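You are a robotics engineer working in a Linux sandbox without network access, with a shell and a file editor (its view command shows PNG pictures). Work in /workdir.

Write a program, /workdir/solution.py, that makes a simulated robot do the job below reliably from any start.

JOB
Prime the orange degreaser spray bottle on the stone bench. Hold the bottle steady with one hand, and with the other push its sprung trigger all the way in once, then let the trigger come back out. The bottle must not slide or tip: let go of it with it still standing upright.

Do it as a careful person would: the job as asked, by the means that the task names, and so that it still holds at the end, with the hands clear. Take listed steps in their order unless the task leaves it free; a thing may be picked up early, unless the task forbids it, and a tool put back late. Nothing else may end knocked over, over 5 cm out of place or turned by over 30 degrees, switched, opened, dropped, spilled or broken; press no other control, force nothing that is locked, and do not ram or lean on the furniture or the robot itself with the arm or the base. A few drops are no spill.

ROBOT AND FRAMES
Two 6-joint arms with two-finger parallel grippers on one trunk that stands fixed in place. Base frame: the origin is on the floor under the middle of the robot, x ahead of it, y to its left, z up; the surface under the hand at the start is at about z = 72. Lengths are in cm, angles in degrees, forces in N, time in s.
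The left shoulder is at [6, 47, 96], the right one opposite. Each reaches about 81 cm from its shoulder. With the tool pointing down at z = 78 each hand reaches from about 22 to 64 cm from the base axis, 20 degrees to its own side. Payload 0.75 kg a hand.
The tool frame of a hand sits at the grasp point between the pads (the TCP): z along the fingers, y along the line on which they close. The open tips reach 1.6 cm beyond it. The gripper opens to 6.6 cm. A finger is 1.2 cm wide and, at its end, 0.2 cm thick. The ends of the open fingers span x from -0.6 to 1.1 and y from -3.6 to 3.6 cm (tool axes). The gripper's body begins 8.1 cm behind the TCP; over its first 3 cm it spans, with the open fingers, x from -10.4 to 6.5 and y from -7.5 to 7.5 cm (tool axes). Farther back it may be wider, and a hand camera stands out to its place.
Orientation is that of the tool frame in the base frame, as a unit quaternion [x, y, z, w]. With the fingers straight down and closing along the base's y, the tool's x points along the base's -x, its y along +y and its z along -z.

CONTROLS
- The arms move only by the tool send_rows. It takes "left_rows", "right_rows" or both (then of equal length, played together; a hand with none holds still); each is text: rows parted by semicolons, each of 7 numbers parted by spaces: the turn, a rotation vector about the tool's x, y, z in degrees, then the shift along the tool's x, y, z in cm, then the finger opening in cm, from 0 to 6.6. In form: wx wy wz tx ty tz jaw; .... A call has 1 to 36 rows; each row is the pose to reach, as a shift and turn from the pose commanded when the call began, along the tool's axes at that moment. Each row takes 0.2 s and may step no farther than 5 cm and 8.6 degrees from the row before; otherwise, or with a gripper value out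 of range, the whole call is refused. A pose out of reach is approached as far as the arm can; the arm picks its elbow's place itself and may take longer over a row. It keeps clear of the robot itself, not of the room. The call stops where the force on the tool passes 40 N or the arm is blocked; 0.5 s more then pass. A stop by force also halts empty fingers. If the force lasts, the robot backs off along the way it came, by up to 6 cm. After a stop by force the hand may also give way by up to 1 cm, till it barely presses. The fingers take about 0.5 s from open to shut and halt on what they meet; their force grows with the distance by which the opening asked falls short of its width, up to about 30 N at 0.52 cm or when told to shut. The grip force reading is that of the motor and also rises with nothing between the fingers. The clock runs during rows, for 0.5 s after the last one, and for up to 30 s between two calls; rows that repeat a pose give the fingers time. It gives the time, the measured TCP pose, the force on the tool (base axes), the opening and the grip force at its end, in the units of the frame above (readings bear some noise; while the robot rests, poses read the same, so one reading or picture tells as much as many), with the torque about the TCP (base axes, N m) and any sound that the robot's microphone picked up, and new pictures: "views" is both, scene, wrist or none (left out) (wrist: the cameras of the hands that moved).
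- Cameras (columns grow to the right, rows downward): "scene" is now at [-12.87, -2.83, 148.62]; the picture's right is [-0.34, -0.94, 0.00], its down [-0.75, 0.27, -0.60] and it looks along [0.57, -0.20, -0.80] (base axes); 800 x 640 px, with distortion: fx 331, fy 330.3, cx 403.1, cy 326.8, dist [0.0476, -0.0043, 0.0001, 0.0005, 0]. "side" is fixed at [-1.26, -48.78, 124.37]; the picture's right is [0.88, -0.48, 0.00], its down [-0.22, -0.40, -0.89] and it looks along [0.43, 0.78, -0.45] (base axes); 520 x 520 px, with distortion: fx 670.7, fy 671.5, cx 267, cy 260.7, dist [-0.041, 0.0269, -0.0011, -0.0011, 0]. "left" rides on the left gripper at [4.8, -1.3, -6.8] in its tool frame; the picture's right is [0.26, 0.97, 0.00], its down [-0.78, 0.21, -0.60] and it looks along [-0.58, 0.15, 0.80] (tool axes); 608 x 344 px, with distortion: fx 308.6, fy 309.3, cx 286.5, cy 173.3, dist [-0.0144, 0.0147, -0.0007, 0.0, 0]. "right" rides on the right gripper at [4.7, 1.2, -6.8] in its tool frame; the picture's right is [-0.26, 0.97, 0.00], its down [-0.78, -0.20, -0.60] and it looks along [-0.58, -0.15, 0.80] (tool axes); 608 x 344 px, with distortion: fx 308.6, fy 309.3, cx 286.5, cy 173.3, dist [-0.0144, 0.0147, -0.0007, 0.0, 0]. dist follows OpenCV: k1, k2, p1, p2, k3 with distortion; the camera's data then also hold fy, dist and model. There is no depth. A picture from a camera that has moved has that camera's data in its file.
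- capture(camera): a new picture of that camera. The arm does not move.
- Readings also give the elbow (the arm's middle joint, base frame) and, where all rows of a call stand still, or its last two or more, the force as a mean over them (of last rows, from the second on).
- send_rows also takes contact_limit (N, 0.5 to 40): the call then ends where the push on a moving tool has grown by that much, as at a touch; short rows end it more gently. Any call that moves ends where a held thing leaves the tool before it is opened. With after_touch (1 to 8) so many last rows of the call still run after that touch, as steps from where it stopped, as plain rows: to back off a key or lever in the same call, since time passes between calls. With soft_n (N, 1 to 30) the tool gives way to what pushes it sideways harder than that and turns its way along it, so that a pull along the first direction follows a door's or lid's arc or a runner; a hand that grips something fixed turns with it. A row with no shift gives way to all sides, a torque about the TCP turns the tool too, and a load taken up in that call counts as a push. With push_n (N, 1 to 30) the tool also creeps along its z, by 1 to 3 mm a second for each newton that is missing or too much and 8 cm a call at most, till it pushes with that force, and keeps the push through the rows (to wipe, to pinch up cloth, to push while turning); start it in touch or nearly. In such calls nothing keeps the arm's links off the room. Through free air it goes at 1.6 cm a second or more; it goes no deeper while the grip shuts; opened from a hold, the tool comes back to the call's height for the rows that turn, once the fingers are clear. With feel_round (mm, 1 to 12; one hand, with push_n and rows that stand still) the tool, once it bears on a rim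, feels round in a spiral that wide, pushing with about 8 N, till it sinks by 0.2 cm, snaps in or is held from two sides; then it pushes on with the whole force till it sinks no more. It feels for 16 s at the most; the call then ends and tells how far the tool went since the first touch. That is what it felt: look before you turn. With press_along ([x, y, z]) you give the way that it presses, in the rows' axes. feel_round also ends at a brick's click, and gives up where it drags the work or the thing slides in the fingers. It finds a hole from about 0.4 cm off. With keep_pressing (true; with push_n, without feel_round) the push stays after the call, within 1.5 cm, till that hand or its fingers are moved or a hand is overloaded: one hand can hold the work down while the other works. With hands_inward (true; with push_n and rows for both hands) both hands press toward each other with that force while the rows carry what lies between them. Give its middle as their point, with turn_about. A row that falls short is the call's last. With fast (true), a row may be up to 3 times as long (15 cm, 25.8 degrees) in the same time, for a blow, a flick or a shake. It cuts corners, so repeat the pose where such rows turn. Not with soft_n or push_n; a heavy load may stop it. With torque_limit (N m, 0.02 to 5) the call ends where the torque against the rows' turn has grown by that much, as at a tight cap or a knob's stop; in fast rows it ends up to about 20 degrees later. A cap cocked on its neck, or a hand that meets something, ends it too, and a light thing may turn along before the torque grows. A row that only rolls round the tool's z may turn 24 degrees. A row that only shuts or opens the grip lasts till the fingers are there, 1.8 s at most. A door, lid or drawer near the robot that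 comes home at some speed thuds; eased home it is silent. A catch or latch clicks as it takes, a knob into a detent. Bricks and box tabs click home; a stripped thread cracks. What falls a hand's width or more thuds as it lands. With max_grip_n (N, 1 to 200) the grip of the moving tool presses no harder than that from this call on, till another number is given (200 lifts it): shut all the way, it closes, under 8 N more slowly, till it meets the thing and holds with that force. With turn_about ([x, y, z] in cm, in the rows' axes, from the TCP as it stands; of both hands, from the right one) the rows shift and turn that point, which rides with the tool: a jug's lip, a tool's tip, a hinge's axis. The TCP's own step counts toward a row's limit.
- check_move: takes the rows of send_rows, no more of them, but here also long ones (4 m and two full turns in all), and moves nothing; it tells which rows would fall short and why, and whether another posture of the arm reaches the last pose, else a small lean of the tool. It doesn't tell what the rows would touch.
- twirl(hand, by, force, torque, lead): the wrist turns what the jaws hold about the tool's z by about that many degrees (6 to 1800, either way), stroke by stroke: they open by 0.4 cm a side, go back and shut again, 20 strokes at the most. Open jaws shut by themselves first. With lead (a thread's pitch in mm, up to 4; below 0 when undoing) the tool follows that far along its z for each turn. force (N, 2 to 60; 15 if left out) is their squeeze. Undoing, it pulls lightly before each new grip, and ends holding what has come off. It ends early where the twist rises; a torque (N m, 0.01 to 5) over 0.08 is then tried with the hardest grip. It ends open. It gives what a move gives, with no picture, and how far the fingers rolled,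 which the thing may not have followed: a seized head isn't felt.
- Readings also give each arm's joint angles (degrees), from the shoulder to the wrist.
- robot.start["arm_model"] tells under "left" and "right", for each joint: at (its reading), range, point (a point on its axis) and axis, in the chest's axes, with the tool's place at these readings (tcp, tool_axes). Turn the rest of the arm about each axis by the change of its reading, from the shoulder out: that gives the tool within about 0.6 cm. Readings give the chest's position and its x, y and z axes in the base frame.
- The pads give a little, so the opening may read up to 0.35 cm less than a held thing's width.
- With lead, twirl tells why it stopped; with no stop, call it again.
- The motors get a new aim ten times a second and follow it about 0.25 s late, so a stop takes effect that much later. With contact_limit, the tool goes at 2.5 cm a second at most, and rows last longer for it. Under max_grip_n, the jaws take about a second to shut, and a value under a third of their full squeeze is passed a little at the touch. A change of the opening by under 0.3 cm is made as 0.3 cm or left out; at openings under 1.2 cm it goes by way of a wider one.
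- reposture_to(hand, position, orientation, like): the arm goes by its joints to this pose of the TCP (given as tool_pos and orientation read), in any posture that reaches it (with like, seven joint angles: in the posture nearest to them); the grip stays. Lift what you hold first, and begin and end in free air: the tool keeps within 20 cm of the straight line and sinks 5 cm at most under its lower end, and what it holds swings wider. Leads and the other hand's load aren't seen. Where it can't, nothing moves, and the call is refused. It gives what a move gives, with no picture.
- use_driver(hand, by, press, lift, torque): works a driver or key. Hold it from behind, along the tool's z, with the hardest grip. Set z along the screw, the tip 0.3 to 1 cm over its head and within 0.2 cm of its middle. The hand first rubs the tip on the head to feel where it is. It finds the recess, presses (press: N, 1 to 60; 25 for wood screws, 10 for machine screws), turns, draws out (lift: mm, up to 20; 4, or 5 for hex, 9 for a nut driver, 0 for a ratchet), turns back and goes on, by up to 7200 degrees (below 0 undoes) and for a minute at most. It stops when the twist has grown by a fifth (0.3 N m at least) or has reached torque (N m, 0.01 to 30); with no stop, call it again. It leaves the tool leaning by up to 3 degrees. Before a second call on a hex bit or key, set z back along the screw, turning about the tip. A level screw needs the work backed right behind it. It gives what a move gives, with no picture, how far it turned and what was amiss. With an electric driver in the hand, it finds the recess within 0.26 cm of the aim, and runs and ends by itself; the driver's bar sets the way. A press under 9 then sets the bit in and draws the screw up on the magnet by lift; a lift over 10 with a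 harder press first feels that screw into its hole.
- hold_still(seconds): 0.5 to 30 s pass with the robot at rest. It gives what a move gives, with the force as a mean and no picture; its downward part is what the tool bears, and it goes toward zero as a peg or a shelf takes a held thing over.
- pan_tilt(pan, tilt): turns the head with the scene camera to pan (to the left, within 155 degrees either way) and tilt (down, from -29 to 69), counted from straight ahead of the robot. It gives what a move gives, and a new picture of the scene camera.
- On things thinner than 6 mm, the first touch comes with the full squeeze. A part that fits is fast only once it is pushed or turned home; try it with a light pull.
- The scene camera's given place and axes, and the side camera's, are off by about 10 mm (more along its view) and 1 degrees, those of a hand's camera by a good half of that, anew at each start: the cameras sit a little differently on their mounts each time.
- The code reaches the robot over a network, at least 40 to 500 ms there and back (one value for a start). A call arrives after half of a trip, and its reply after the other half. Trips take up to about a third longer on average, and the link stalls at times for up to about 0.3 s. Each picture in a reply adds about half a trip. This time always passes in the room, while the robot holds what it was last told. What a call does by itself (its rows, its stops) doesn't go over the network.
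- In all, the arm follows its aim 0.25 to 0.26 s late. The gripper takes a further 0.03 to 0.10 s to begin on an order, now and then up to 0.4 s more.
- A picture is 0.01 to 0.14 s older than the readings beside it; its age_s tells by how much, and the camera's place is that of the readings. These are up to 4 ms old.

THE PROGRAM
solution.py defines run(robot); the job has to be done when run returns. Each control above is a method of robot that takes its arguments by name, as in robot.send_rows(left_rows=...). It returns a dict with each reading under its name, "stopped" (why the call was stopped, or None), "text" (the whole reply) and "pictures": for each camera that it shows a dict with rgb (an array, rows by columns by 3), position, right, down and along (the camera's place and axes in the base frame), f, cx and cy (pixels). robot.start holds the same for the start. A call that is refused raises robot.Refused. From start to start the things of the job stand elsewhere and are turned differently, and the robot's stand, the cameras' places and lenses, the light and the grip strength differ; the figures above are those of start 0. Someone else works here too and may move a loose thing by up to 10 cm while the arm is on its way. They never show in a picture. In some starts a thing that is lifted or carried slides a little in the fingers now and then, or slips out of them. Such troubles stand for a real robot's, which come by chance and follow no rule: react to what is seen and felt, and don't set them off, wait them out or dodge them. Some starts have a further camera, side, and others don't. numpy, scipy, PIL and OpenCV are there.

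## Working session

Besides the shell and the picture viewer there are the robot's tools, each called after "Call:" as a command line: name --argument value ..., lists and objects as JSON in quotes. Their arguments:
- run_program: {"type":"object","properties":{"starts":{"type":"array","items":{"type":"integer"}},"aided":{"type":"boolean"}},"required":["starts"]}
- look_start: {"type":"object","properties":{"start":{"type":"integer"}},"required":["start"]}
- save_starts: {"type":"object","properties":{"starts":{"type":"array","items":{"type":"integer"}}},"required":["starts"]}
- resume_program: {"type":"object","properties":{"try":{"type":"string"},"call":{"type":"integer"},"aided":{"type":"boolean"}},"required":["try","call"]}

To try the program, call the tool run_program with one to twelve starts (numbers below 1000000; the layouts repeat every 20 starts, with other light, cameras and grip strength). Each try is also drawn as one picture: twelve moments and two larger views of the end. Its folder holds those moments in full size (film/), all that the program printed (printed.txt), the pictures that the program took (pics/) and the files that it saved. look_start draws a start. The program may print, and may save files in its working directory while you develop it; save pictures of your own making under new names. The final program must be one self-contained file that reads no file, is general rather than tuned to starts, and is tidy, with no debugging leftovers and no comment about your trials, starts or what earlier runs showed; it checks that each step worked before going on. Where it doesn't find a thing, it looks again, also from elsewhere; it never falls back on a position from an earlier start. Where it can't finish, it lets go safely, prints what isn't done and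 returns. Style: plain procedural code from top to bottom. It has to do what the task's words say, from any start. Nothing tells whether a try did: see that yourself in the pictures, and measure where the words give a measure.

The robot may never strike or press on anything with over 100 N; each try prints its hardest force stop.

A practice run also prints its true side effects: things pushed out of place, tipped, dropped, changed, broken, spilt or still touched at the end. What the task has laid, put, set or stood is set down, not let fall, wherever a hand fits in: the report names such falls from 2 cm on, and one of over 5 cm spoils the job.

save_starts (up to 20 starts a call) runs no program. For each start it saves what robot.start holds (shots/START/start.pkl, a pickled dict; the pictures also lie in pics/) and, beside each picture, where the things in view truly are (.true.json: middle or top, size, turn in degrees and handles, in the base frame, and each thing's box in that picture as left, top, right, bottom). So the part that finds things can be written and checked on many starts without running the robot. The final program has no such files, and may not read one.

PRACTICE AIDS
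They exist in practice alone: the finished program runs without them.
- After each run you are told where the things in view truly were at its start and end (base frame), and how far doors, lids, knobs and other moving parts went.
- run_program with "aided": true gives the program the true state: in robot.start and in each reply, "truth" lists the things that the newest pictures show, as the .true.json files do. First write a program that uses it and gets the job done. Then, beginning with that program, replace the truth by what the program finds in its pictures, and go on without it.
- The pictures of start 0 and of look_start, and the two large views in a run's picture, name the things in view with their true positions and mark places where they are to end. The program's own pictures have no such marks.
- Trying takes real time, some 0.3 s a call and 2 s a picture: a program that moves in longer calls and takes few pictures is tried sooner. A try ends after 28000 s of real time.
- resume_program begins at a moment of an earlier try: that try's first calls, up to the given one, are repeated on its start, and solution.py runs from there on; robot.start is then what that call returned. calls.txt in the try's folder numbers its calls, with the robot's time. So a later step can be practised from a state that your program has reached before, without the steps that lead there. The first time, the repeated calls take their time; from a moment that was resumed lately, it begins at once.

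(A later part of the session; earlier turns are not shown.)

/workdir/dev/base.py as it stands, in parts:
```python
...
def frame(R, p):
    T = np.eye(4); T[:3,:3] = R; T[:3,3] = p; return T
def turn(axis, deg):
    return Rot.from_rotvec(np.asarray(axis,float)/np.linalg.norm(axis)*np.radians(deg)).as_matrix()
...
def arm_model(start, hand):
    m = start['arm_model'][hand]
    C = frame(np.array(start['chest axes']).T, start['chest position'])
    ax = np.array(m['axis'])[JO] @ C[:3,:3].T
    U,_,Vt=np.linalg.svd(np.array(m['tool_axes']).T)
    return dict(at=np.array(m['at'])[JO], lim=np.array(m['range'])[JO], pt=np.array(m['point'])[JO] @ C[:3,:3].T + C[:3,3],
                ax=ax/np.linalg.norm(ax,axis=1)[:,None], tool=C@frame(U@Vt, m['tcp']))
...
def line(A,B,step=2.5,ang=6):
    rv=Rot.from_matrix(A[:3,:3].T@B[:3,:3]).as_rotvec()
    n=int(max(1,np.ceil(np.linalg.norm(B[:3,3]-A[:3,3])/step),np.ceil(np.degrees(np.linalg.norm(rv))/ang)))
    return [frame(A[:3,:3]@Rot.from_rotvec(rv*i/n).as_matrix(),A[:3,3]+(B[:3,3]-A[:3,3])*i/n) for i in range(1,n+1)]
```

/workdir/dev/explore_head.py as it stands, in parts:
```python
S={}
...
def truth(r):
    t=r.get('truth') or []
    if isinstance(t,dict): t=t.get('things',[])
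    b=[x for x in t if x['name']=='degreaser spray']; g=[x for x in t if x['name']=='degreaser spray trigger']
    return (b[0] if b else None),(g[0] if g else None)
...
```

View /workdir/tmp/m.png

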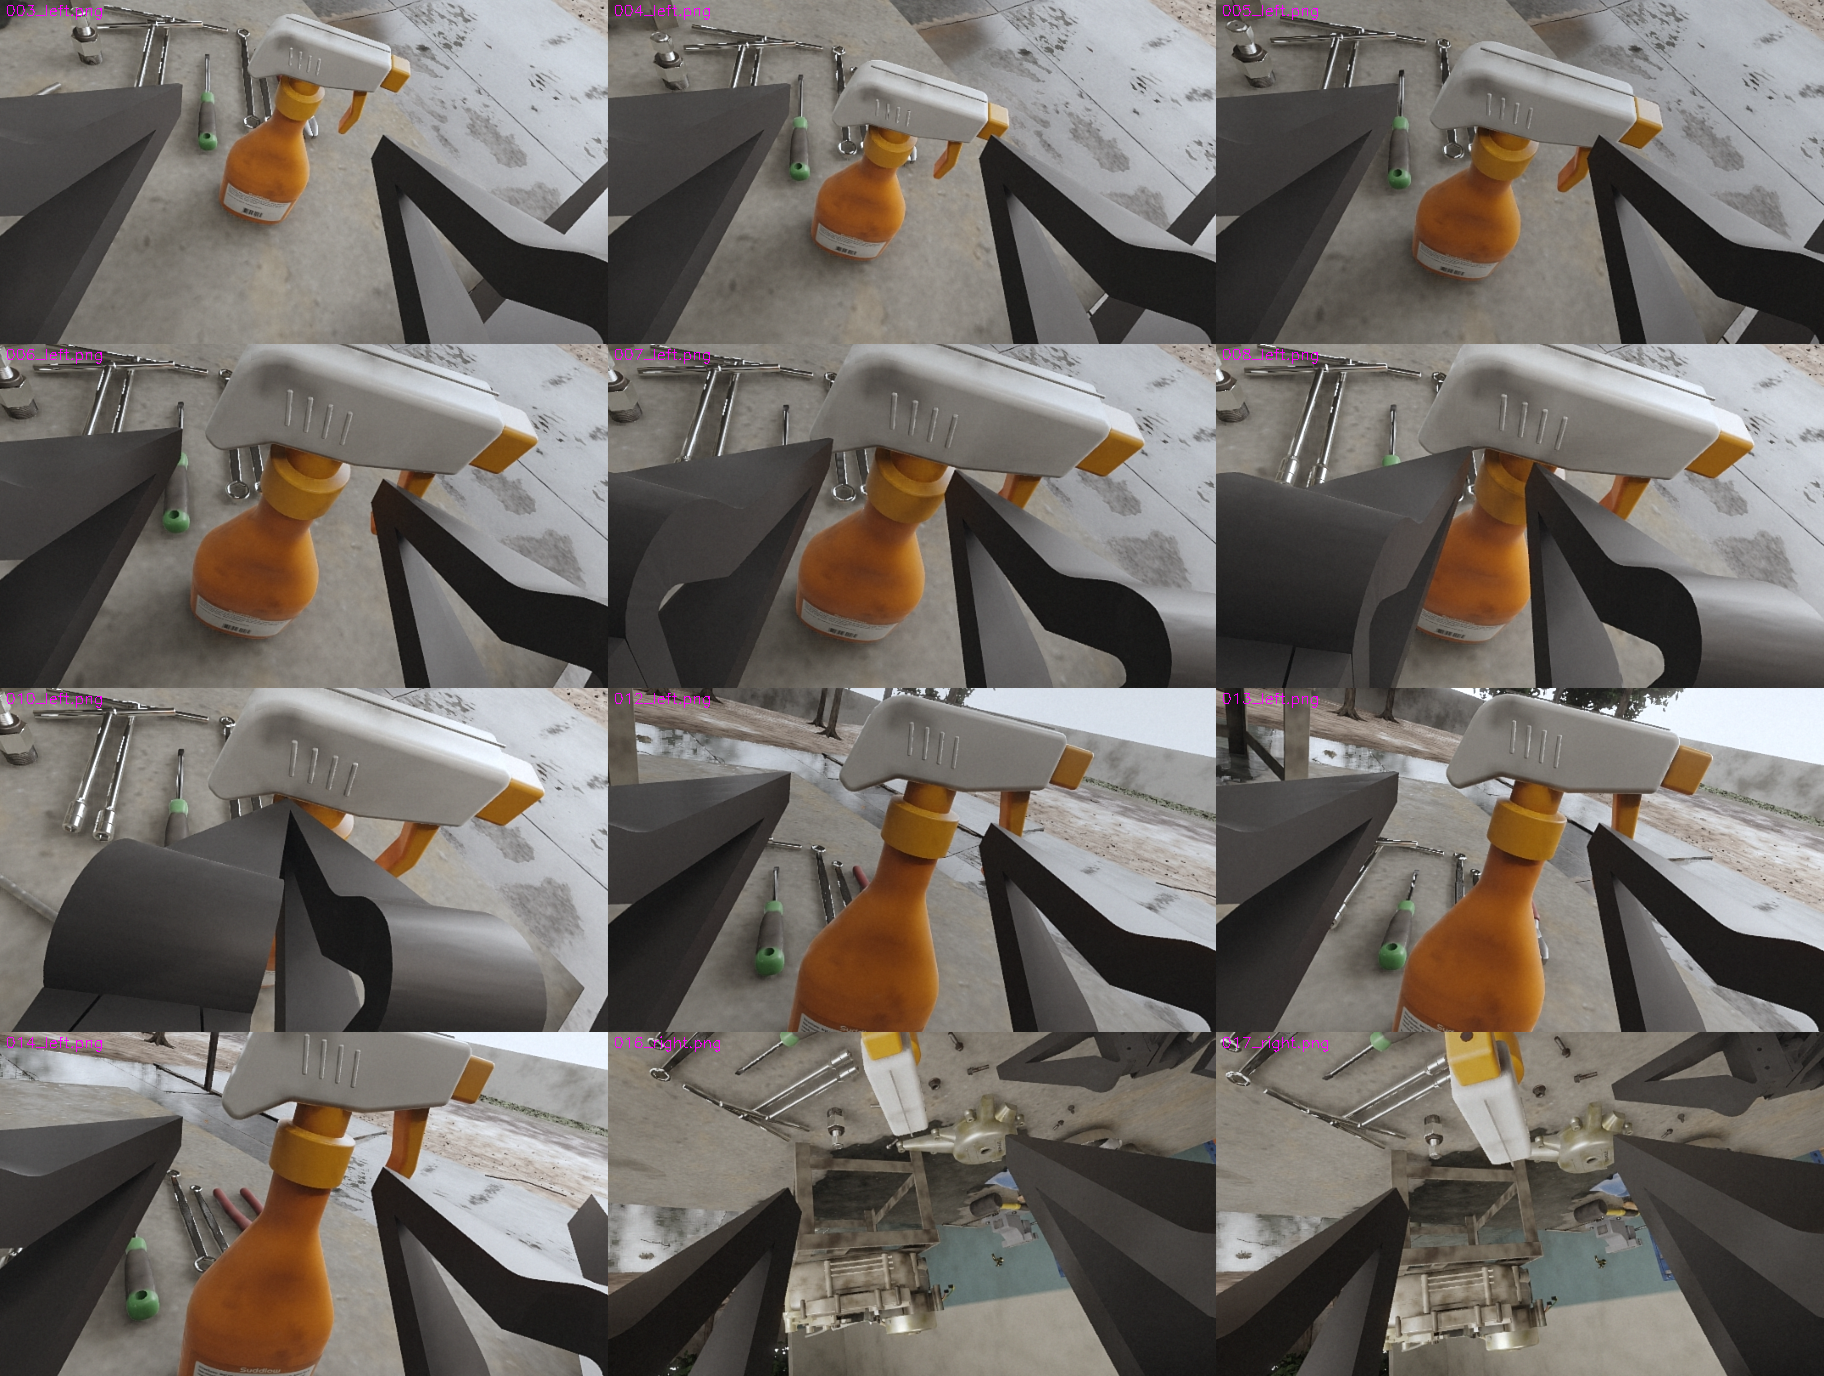

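```bash
cd /workdir; cat > dev/zoom.py <<'E'
import sys,cv2,numpy as np
def zoom(f,x0,y0,x1,y1,k,grid=20,gamma=1.0):
    im=cv2.imread(f) if isinstance(f,str) else f
    c=cv2.resize(im[y0:y1,x0:x1],None,fx=k,fy=k,interpolation=cv2.INTER_CUBIC)
    c=(255*(c/255.)**gamma).astype(np.uint8)
    for x in range((x0//grid+1)*grid,x1,grid):
        X=int((x-x0+.5)*k); cv2.line(c,(X,0),(X,8),(0,255,0),1); cv2.putText(c,str(x),(X-12,20),0,0.4,(0,255,0),1)
    for y in range((y0//grid+1)*grid,y1,grid):
        Y=int((y-y0+.5)*k); cv2.line(c,(0,Y),(8,Y),(0,255,0),1); cv2.putText(c,str(y),(10,Y+4),0,0.4,(0,255,0),1)
    for x in range((x0//grid+1)*grid,x1,grid):
        for y in range((y0//grid+1)*grid,y1,grid):
            cv2.circle(c,(int((x-x0+.5)*k),int((y-y0+.5)*k)),1,(0,255,0),-1)
    return c
if __name__=='__main__':
    a=sys.argv
    cv2.imwrite('tmp/z.png',zoom(a[1],*map(int,a[2:7]),gamma=float(a[7]) if len(a)>7 else 1))
E
python3 dev/zoom.py runs/002_start6/pics/013_left.png 200 0 520 220 5; cp tmp/z.png tmp/z1.png;python3 dev/zoom.py runs/002_start6/pics/014_left.png 200 0 520 220 5; cp tmp/z.png tmp/z2.png; python3 dev/zoom.py runs/002_start6/pics/003_left.png 200 0 430 230 5
```

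```text
(no output)
```

View /workdir/tmp/z1.png

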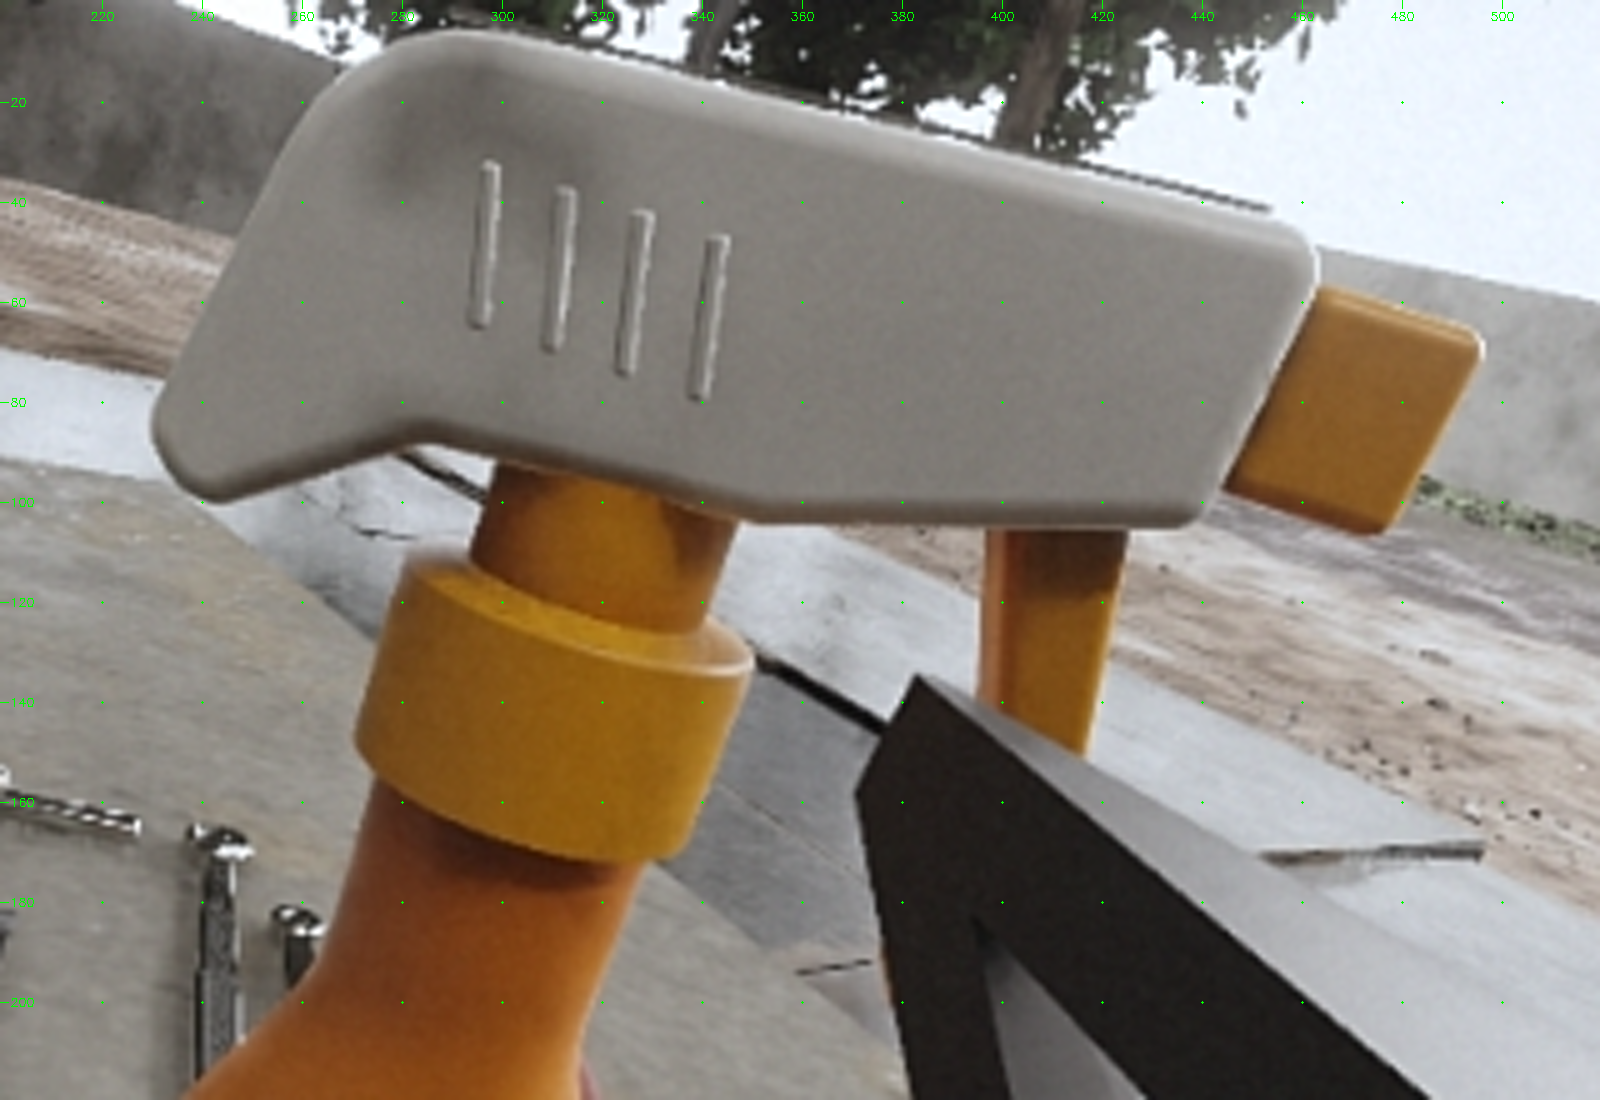

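View /workdir/tmp/z.png

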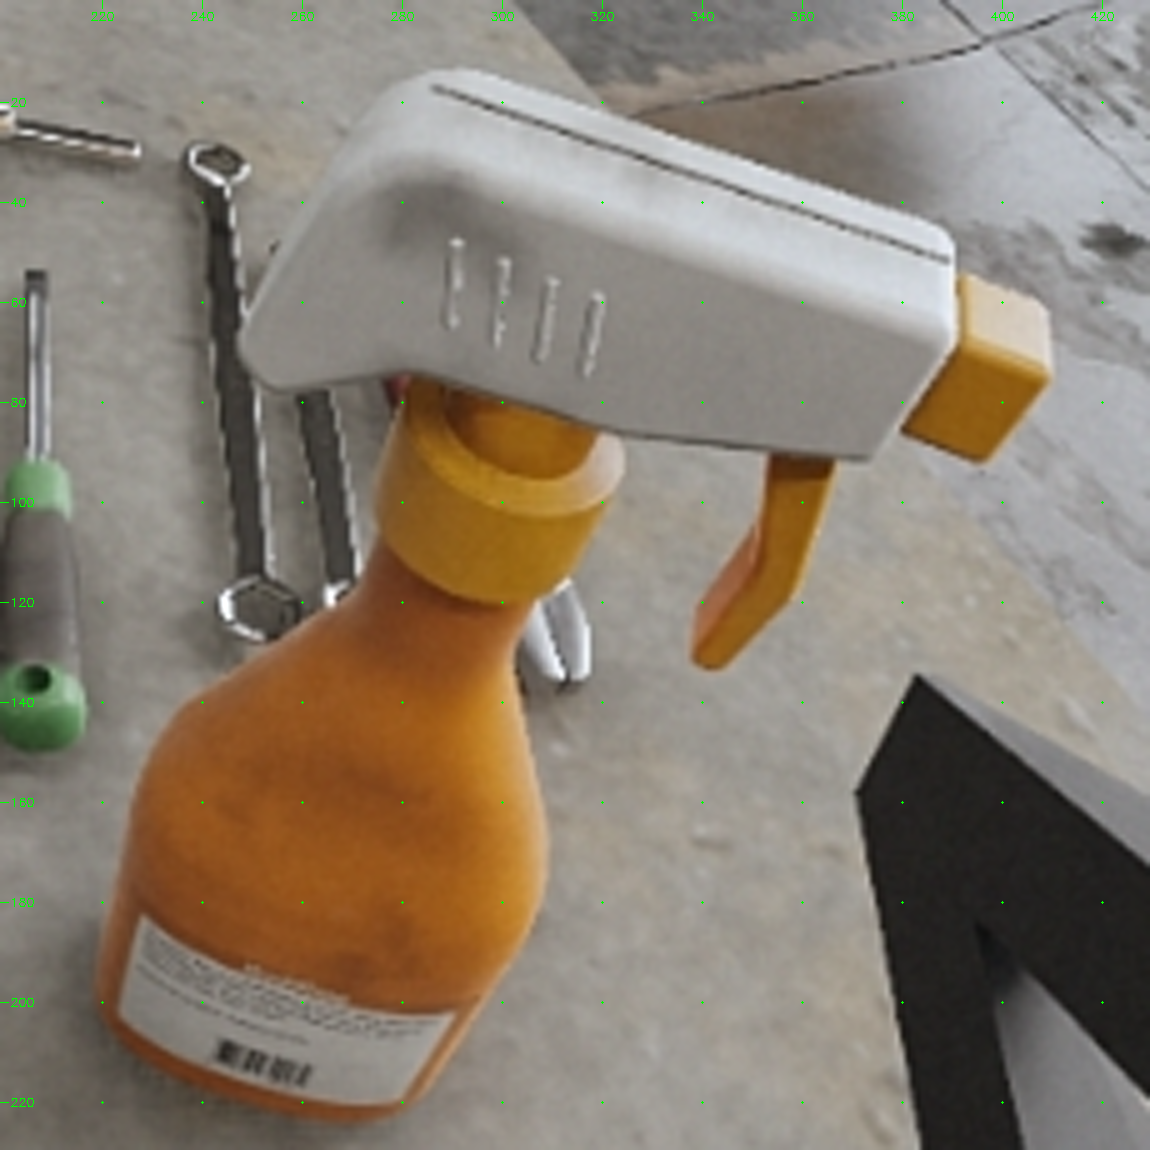

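```bash
cd /workdir; cat > dev/rect.py <<'E'
import sys; sys.path.insert(0,'/workdir/dev')
from base import *
import json
def bottle_T(b):
    f=np.radians(b['yaw']+180); F=np.array([np.cos(f),np.sin(f),0]); L=np.array([-F[1],F[0],0])
    return frame(np.column_stack([F,L,[0,0,1]]),np.array([b['centre'][0],b['centre'][1],72])-0.75*F)
def camT(p): return frame(np.column_stack([p['right'],p['down'],p['along']]),p['position'])
def Kof(p): return np.array([[p['f'],0,p['cx']],[0,p['fy'],p['cy']],[0,0,1]])
def rect(p,B,v,u0,u1,w0,w1,k):
    U,W=np.meshgrid(np.arange(u0*k,u1*k)/k,np.arange(w1*k,w0*k,-1)/k)
    T=np.linalg.inv(camT(p))@B
    sg=np.sign(np.linalg.inv(T)[1,3])
    P=np.stack([U,U*0+v*sg,W],-1).reshape(-1,3)@T[:3,:3].T+T[:3,3]
    x=cv2.projectPoints(P,np.zeros(3),np.zeros(3),Kof(p),np.array(p['dist']))[0].reshape(U.shape+(2,)).astype(np.float32)
    im=cv2.remap(p['rgb'],x[...,0],x[...,1],cv2.INTER_CUBIC)[...,::-1].copy()
    for u in range(u0,u1):
        for w in range(w0,w1):
            cv2.circle(im,(int((u-u0)*k),int((w1-w)*k)),1,(0,255,0),-1)
        cv2.putText(im,str(u),(int((u-u0)*k)-4,12),0,0.4,(0,255,0),1)
    for w in range(w0,w1): cv2.putText(im,str(w),(2,int((w1-w)*k)+4),0,0.4,(0,255,0),1)
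    return im
if __name__=='__main__':
    ims=[]
    for s in (6,10,18):
        d=pickle.load(open(f'shots/{s}/start.pkl','rb'))
        b=[t for t in json.load(open(f'shots/{s}/pics/000_scene.true.json'))['things'] if t['name']=='degreaser spray'][0]
        ims.append(rect(d['pictures']['side'],bottle_T(b),0,-7,8,-3,25,40))
    cv2.imwrite('tmp/z.png',np.hstack(ims))
    L=pickle.load(open('runs/002_start6/log.pkl','rb'))
    B=bottle_T(L[0][1]['truth'][0])
    cv2.imwrite('tmp/z1.png',np.hstack([rect(L[i][1]['pictures']['left'],B,1.0,-6,8,12,25,65) for i in (3,12)]))
E
python3 dev/rect.py
```

```text
(no output)
```

View /workdir/tmp/z.png

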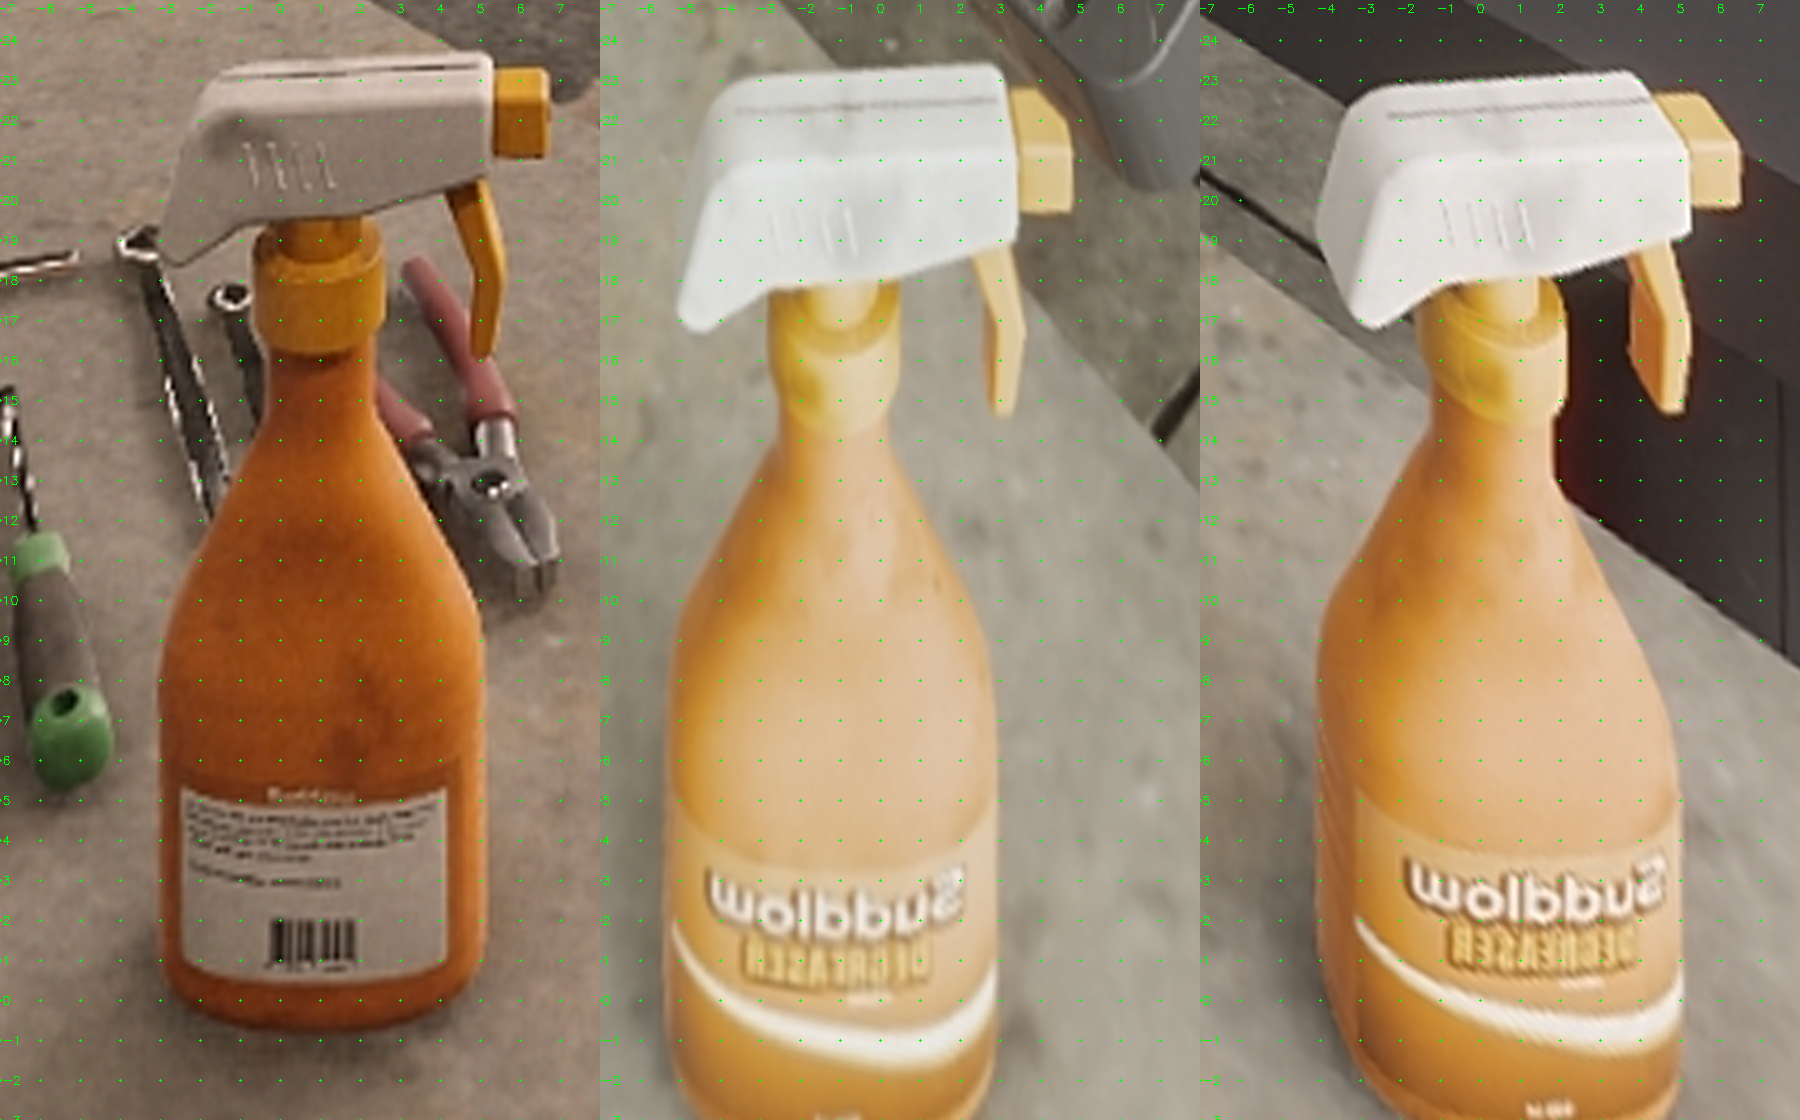

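View /workdir/tmp/z1.png

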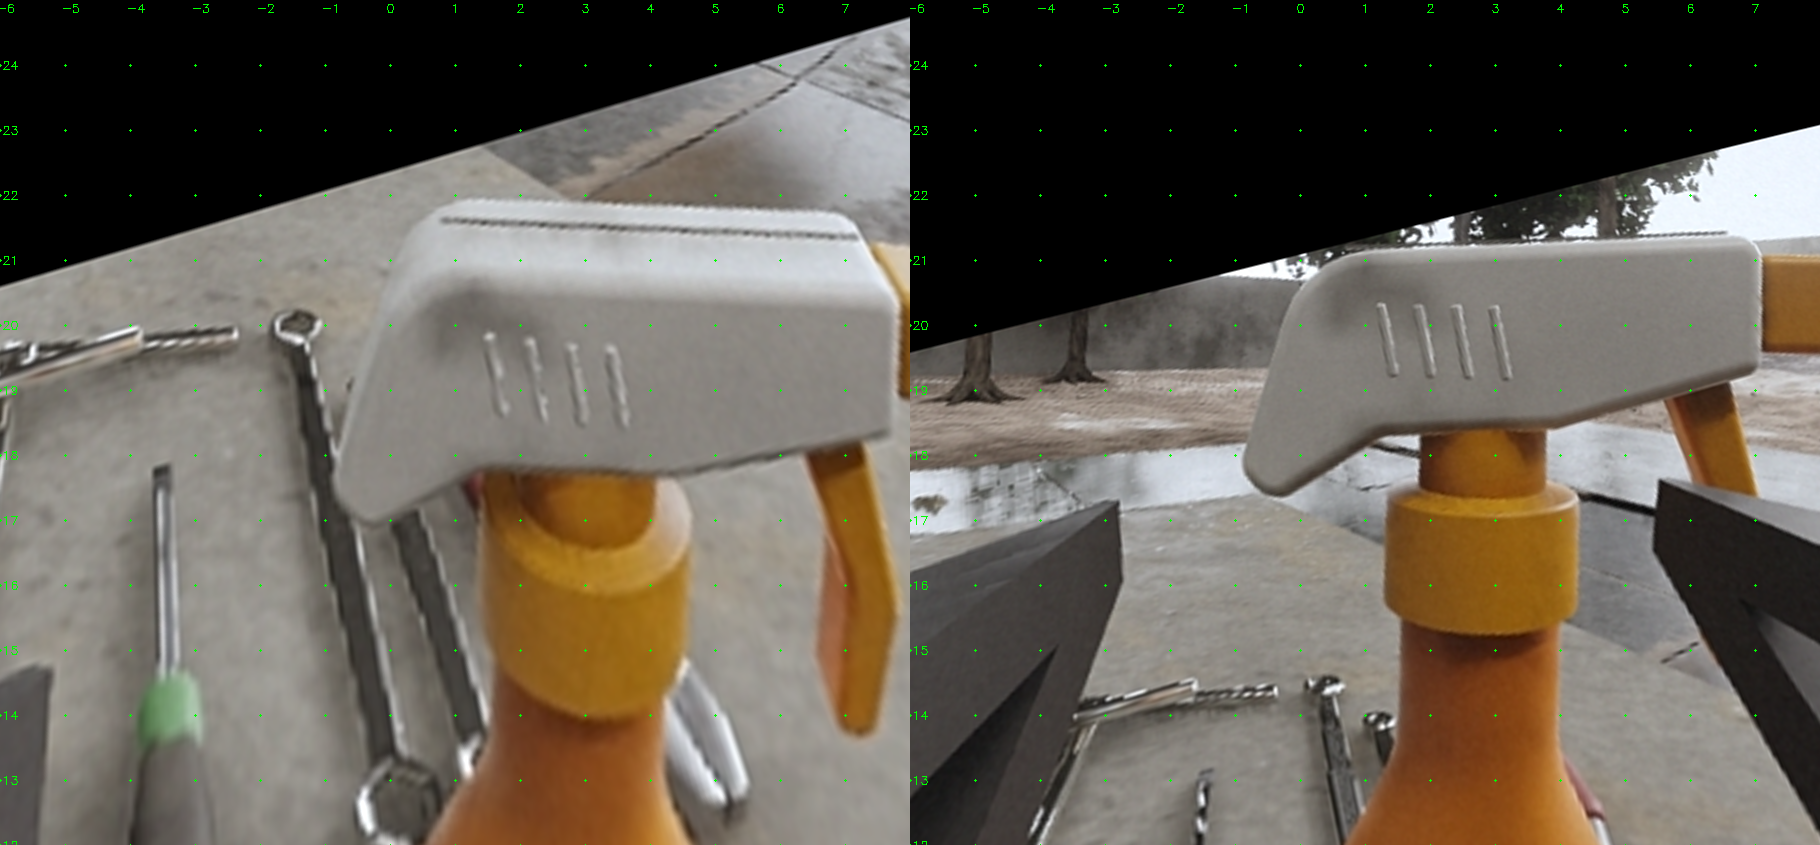

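```bash
cd /workdir; cat > dev/vis.py <<'E'
import sys; sys.path.insert(0,'/workdir/dev')
from base import *
from scipy.spatial import ConvexHull
import json
SH=dict(
 body=[[0.0,3.6,2.15],[0.35,3.95,2.45],[1.0,4.1,2.6],[7.5,4.1,2.6],[9.0,3.95,2.5],[10.3,3.5,2.3],[12.0,2.6,1.9],[13.5,1.75,1.5],[14.5,1.35,1.33],[16.5,1.3,1.3]],
 power=[2.6,2.6,2.6,2.6,2.5,2.4,2.3,2.1,2.0,2.0],
 collar=[[16.5,1.55],[18.3,1.55],[18.6,1.05]], stem=[1.0],
 head=[[-1.6,19.45],[1.1,19.5],[4.1,20.4],[4.25,20.6],[4.25,22.25],[4.0,22.5],[-1.9,22.2],[-2.5,21.95],[-2.9,21.4],[-3.65,19.0],[-3.5,18.6],[-3.1,18.45]],
 headw=[1.1,0.3],
 nozzle=[4.2,5.6,20.7,22.2,0.75],
 trig=[[2.75,20.3],[3.75,20.3],[4.5,17.5],[3.75,17.5],[3.75,15.6],[4.15,15.6]], trigw=[0.6])
ORANGE,WHITE=0,1
PIVOT=np.array([3.4,0,20.3])
def ring(w,a,b,p=2.0,n=32):
    t=np.arange(n)*2*np.pi/n; c,s=np.cos(t),np.sin(t)
    return np.column_stack([a*np.sign(c)*np.abs(c)**(2/p),b*np.sign(s)*np.abs(s)**(2/p),np.full(n,w)])
def slab(prof,half):
    prof=np.asarray(prof,float)
    return np.vstack([np.column_stack([prof[:,0],np.full(len(prof),s*half),prof[:,1]]) for s in (1,-1)])
def inset(prof,d):
    e=np.roll(prof,-1,0)-prof; n=np.column_stack([-e[:,1],e[:,0]]); n/=np.linalg.norm(n,axis=1)[:,None]
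    m=n+np.roll(n,1,0); m/=np.linalg.norm(m,axis=1)[:,None]
    return prof+d*m
def shape_points(S):
    R=[ring(*r,p) for r,p in zip(S['body'],S['power'])]
    out=[(np.vstack(R[:7]),ORANGE)]+[(np.vstack(R[i:i+2]),ORANGE) for i in range(6,9)]
    out.append((np.vstack([ring(w,r,r) for w,r in S['collar']]),ORANGE))
    out.append((np.vstack([ring(w,S['stem'][0],S['stem'][0],n=16) for w in (18.4,19.7)]),ORANGE))
    H=np.array(S['head']); hw,bv=S['headw']
    for idx in (list(range(9)),[0,6,7,8,9,10,11]):
        out.append((np.vstack([slab(inset(H,bv*(1-np.cos(a)))[idx],hw-bv+bv*np.sin(a)) for a in np.radians([10,45,80])]),WHITE))
    u0,u1,w0,w1,h=S['nozzle']; Nz=np.array([[u0,w0],[u1,w0],[u1,w1],[u0,w1]])
    out.append((np.vstack([slab(Nz,h-0.08),slab(inset(Nz,0.11),h)]),ORANGE))
    T=np.array(S['trig'])
    out+=[(slab(T[:4],S['trigw'][0]),ORANGE),(slab(T[2:],S['trigw'][0]),ORANGE)]
    return out
def make_parts(S,angle=0.0):
    P=shape_points(S); out=[]
    for i,(p,k) in enumerate(P):
        if i>=len(P)-2: p=(p-PIVOT)@turn([0,1,0],angle).T+PIVOT
        out.append((p,k,np.unique(ConvexHull(p).equations.round(4),axis=0)))
    return out
def view(p):
    K=np.array([[p['f'],0,p['cx']],[0,p.get('fy',p['f']),p['cy']],[0,0,1]])
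    h,w=p['rgb'].shape[:2]
    mx,my=cv2.initUndistortRectifyMap(K,np.array(p.get('dist',np.zeros(5)),float),None,K,(w,h),cv2.CV_32FC1)
    rgb=cv2.remap(p['rgb'],mx,my,cv2.INTER_CUBIC,borderMode=cv2.BORDER_REPLICATE).astype(np.float32)
    U,_,Vt=np.linalg.svd(np.column_stack([p['right'],p['down'],p['along']]))
    sm=cv2.GaussianBlur(rgb,(0,0),0.7)
    med=np.median(sm[::4,::4].reshape(-1,3)/(sm[::4,::4].reshape(-1,3).sum(1,keepdims=True)+1),axis=0)
    r,g,b=cv2.split(sm/(3*med).astype(np.float32))
    sat=(r-b)/(r+b+25)
    org=np.clip((sat-0.10)/0.2,0,1)*np.clip(((g-b)/(r-b+1e-3+(r<=b)*999)-0.1)/0.12,0,1)
    return dict(K=K,rgb=rgb,smooth=sm,orange=org.astype(np.float32),T=frame(U@Vt,p['position']),
                free=((mx>1)&(mx<w-2)&(my>1)&(my<h-2)).astype(np.uint8))
def project(K,X):
    return X[:,:2]/X[:,2:]*[K[0,0],K[1,1]]+K[:2,2]
def move(T,X): return X@T[:3,:3].T+T[:3,3]
def outline(parts,K,T,gap=4.0):
    """visible outline samples; T maps model to camera"""
    eye=-T[:3,:3].T@T[:3,3]; rec=[]
    for i,(P,kind,_) in enumerate(parts):
        C=move(T,P)
        if C[:,2].min()<1: continue
        x=project(K,C); h=cv2.convexHull(x.astype(np.float32),returnPoints=False).ravel(); g=np.roll(h,-1)
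        e=x[g]-x[h]; L=np.linalg.norm(e,axis=1)+1e-9; end=np.cumsum(L)
        s=np.arange(gap/2,end[-1],gap); j=np.searchsorted(end,s); f=1-(end[j]-s)/L[j]
        f=f/C[g[j],2]/(f/C[g[j],2]+(1-f)/C[h[j],2])
        n=np.column_stack([e[j,1],-e[j,0]])/L[j,None]
        rec.append(np.column_stack([P[h[j]]*(1-f[:,None])+P[g[j]]*f[:,None],n,np.full(len(j),i),np.full(len(j),kind),h[j],g[j],f]))
    if not rec: return np.zeros((0,11))
    rec=np.vstack(rec); C=move(T,rec[:,:3])
    d=(C+np.column_stack([rec[:,3:5],np.zeros(len(rec))])*(0.7*C[:,2:]/K[0,0]))@T[:3,:3]
    near=np.full(len(rec),np.inf); behind=np.full(len(rec),-1)
    for i,(P,kind,eq) in enumerate(parts):
        den=d@eq[:,:3].T; t=-(eq[:,:3]@eye+eq[:,3])/np.where(np.abs(den)<1e-9,1e-9,den)
        t0=np.where(den<0,t,-np.inf).max(1); t1=np.where(den>=0,t,np.inf).min(1)
        hit=(t0<t1)&(t0<near)&(rec[:,5]!=i)
        near[hit]=t0[hit]; behind[hit]=kind
    keep=(near>0.995)&(behind!=rec[:,6])
    return np.column_stack([rec,behind])[keep]
def sample(im,xy):
    return cv2.remap(im,xy[...,0].astype(np.float32),xy[...,1].astype(np.float32),cv2.INTER_LINEAR)
def find_edges(v,x,n,sign,reach):
    """offset along n of the best edge, and its strength. sign: +1 orange inside, -1 orange outside, 0 any edge"""
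    s=np.arange(-reach-1,reach+1.01,0.5); t=np.column_stack([-n[:,1],n[:,0]])
    pts=x[:,None]+s[None,:,None]*n[:,None]
    col=sum(sample(v['smooth'],pts+k*t[:,None]) for k in (-1.2,0,1.2))/3
    org=sample(v['orange'],pts); free=sample(v['free'],pts)
    grad=np.linalg.norm(col[:,3:-1]-col[:,1:-3],axis=2)
    drop=np.clip((org[:,:-4]-org[:,4:])*sign[:,None],0,1)
    score=np.where(sign[:,None]!=0,np.sqrt(drop)*np.sqrt(grad/12),np.sqrt(grad/12)*0.8*(1-np.maximum(org[:,:-4],org[:,4:])))
    score=score*np.exp(-0.5*(s[2:-2]/(0.9*reach))**2)
    k=score.argmax(1); r=np.arange(len(k)); inner=(k>0)&(k<score.shape[1]-1); k=np.clip(k,1,score.shape[1]-2)
    a,b,c=score[r,k-1],score[r,k],score[r,k+1]
    off=s[2:-2][k]+0.25*(a-c)/np.minimum(a-2*b+c,-1e-6)*inner
    good=inner&(b>0.4)&(free[r,k]>0)&(free[r,k+4]>0)&(free[r,k+2]>0)
    return off,np.minimum(b,1.2)*good
def nudge(T,d,centre):
    R=cv2.Rodrigues(np.asarray(d[3:],float))[0]
    return T@frame(R,centre-R@centre+d[:3])
CENTRE=np.array([1.0,0,19.0])
def measure(v,parts,T,reach,gap=4.0):
    o=outline(parts,v['K'],T,gap); x=project(v['K'],move(T,o[:,:3]))
    h,w=v['free'].shape
    ins=(x[:,0]>2)&(x[:,0]<w-3)&(x[:,1]>2)&(x[:,1]<h-3)
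    o,x=o[ins],x[ins]
    if len(o): 
        k=v['free'][x[:,1].astype(int),x[:,0].astype(int)]>0; o,x=o[k],x[k]
    if len(o)==0: return o,x,np.zeros(0),np.zeros(0)
    sign=np.where(o[:,6]==ORANGE,1,np.where(o[:,10]==ORANGE,-1,0))
    off,wt=find_edges(v,x,o[:,3:5],sign,reach)
    return o,x,off,wt
def pose_jac(K,T,X,n,centre):
    C=move(T,X); f=np.array([K[0,0],K[1,1]])
    g=np.column_stack([n*f/C[:,2:],-(n*f*C[:,:2]).sum(1)/C[:,2]**2])@T[:3,:3]
    return np.hstack([g,np.cross(X-centre,g)])
def fit(v,parts,T,reaches=(12,8,6,4,3,2,2),sd=(3,3,3,.1,.1,.15),gap=4.0):
    W=np.diag(1/np.array(sd)**2); total=np.zeros(6)
    for reach in reaches:
        o,x,off,wt=measure(v,parts,T,reach,gap)
        if len(o)<10: return T,0
        J=pose_jac(v['K'],T,o[:,:3],o[:,3:5],CENTRE); d=np.zeros(6)
        for it in range(6):
            c=max(reach*0.6**(it+1),0.7)
            w=wt/(1+((off-J@d)/c)**2)/4
            d=np.linalg.solve(J.T@(J*w[:,None])+W,J.T@(w*off)-W@total)
        T=nudge(T,d,CENTRE); total+=d
    return T,np.mean((wt>0)&(np.abs(off-J@d)<1.0))
def paint(parts,K,T,shape,scale=1.0):
    m=np.zeros(shape,np.uint8)
    order=sorted(parts,key=lambda p:-move(T,p[0]).mean(0)[2]) 
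    for P,kind,_ in order:
        C=move(T,P)
        if C[:,2].min()<1: continue
        cv2.fillConvexPoly(m,cv2.convexHull(np.round(project(K,C)*scale*8).astype(np.int32)),int(kind+1),shift=3)
    return m
def coarse(v,parts,T,radius):
    best=(-1e9,T)
    org=cv2.resize(v['orange'],None,fx=.5,fy=.5,interpolation=cv2.INTER_AREA); free=cv2.resize(v['free'],None,fx=.5,fy=.5,interpolation=cv2.INTER_NEAREST)
    r=int(radius/2); img=cv2.copyMakeBorder((org-0.4)*free,2*r,2*r,2*r,2*r,cv2.BORDER_CONSTANT,value=0).astype(np.float32)
    K=v['K'].copy(); K[:2,2]+=2*r; c=move(T,CENTRE[None])[0]
    for k in (0.8,0.9,1,1.1,1.22):
        T1=T.copy(); T1[:3,3]+=c*(k-1)
        m=(paint(parts,K,T1,(org.shape[0]+2*r,org.shape[1]+2*r),0.5)==1).astype(np.float32)
        sc=cv2.matchTemplate(img,m,cv2.TM_CCORR); _,top,_,at=cv2.minMaxLoc(sc)
        if top>best[0]:
            sh=(np.array(at)-r)*2.0/v['K'][0,0]
            ys,xs=np.nonzero(m); mid=np.r_[(np.array([xs.mean(),ys.mean()])*2-K[:2,2])/K[0,0],1]
            a=mid/np.linalg.norm(mid); b=mid+np.r_[sh,0]; b/=np.linalg.norm(b)
            best=(top,frame(cv2.Rodrigues(np.cross(a,b))[0],[0,0,0])@T1)
    return best[1]
def draw(v,parts,T,k=3,crop=True,reach=2):
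    o,x,off,wt=measure(v,parts,T,reach,3)
    im=cv2.resize(np.clip(v['rgb'],0,255).astype(np.uint8)[...,::-1],None,fx=k,fy=k,interpolation=cv2.INTER_CUBIC)
    for p,f,w in zip(x,off,wt):
        cv2.circle(im,tuple(((p+.5)*k).astype(int)),1,(0,255,0) if w>0 and abs(f)<1 else (255,0,255),-1)
    if crop and len(x):
        a=np.maximum((x.min(0)-10)*k,0).astype(int); b=((x.max(0)+10)*k).astype(int); im=im[a[1]:b[1],a[0]:b[0]]
    return im
def tile(ims,cols,w,h):
    out=[]
    for im in ims:
        s=min(w/im.shape[1],h/im.shape[0]); t=np.zeros((h,w,3),np.uint8); r=cv2.resize(im,None,fx=s,fy=s,interpolation=cv2.INTER_AREA)[:h,:w]; t[:r.shape[0],:r.shape[1]]=r; out.append(t)
    while len(out)%cols: out.append(out[0]*0)
    return np.vstack([np.hstack(out[i:i+cols]) for i in range(0,len(out),cols)])
def bottle_T(b):
    f=np.radians(b['yaw']+180); F=np.array([np.cos(f),np.sin(f),0]); L=np.array([-F[1],F[0],0])
    return frame(np.column_stack([F,L,[0,0,1]]),np.array([b['centre'][0],b['centre'][1],72])-0.75*F)
def shot(s):
    d=pickle.load(open(f'/workdir/shots/{s}/start.pkl','rb'))
    b=[t for t in json.load(open(f'/workdir/shots/{s}/pics/000_scene.true.json'))['things'] if t['name']=='degreaser spray'][0]
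    return d,bottle_T(b)
E
cat > dev/t1.py <<'E'
from vis import *
parts=make_parts(SH); data=[]; ims=[]
for s in (0,2,3,4,6,7,9,10,12,13,14,15,16,17,18):
    d,B=shot(s); v=view(d['pictures']['side']); T=coarse(v,parts,np.linalg.inv(v['T'])@B,40)
    T,q=fit(v,parts,T,(8,6,4,3,2,2),sd=(2,2,2,.02,.02,.02),gap=3); print(s,q); data.append((v,T,np.linalg.inv(v['T'])@B,'side')); ims.append(draw(v,parts,T))
L=pickle.load(open('/workdir/runs/002_start6/log.pkl','rb')); B=bottle_T(L[0][1]['truth'][0]); ims2=[]
for i,h in ((3,'left'),(4,'left'),(5,'left'),(6,'left'),(7,'left'),(11,'left'),(13,'left'),(16,'right'),(17,'right')):
    v=view(L[i][1]['pictures'][h]); v['free']*=(cv2.erode((v['smooth'].max(2)>55).astype(np.uint8),np.ones((5,5))))
    t0=time.time(); T=coarse(v,parts,np.linalg.inv(v['T'])@B,120); t1=time.time()
    T,q=fit(v,parts,T,(20,15,12,8,6,4,3,2,2)); print(i,q,t1-t0,time.time()-t1); data.append((v,T,np.linalg.inv(v['T'])@B,'wrist')); ims2.append(draw(v,parts,T))
cv2.imwrite('/workdir/tmp/z.png',tile(ims,8,230,450)); cv2.imwrite('/workdir/tmp/z1.png',tile(ims2,3,620,480))
pickle.dump(data,open('/workdir/tmp/data1.pkl','wb'))
E
cd dev; python3 t1.py
```

```text
0 0.5340909090909091
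2 0.6521739130434783
3 0.7456140350877193
4 0.6810344827586207
6 0.7894736842105263
7 0.4805194805194805
9 0.47388059701492535
10 0.39655172413793105
12 0.6565656565656566
13 0.28270042194092826
14 0.6153846153846154
15 0.6986899563318777
16 0.3314285714285714
17 0.7433155080213903
18 0.47058823529411764
3 0.7016129032258065 0.053470611572265625 0.07747554779052734
4 0.5560344827586207 0.06145143508911133 0.08408808708190918
5 0.5074626865671642 0.06374454498291016 0.09809064865112305
6 0.43731778425655976 0.05337810516357422 0.11308860778808594
7 0.41194029850746267 0.050327301025390625 0.1031639575958252
11 0.5684523809523809 0.04922628402709961 0.11454176902770996
13 0.5673076923076923 0.04753613471984863 0.10955214500427246
16 0.8189655172413793 0.04931497573852539 0.09041547775268555
17 0.7371794871794872 0.05022621154785156 0.10715079307556152
```

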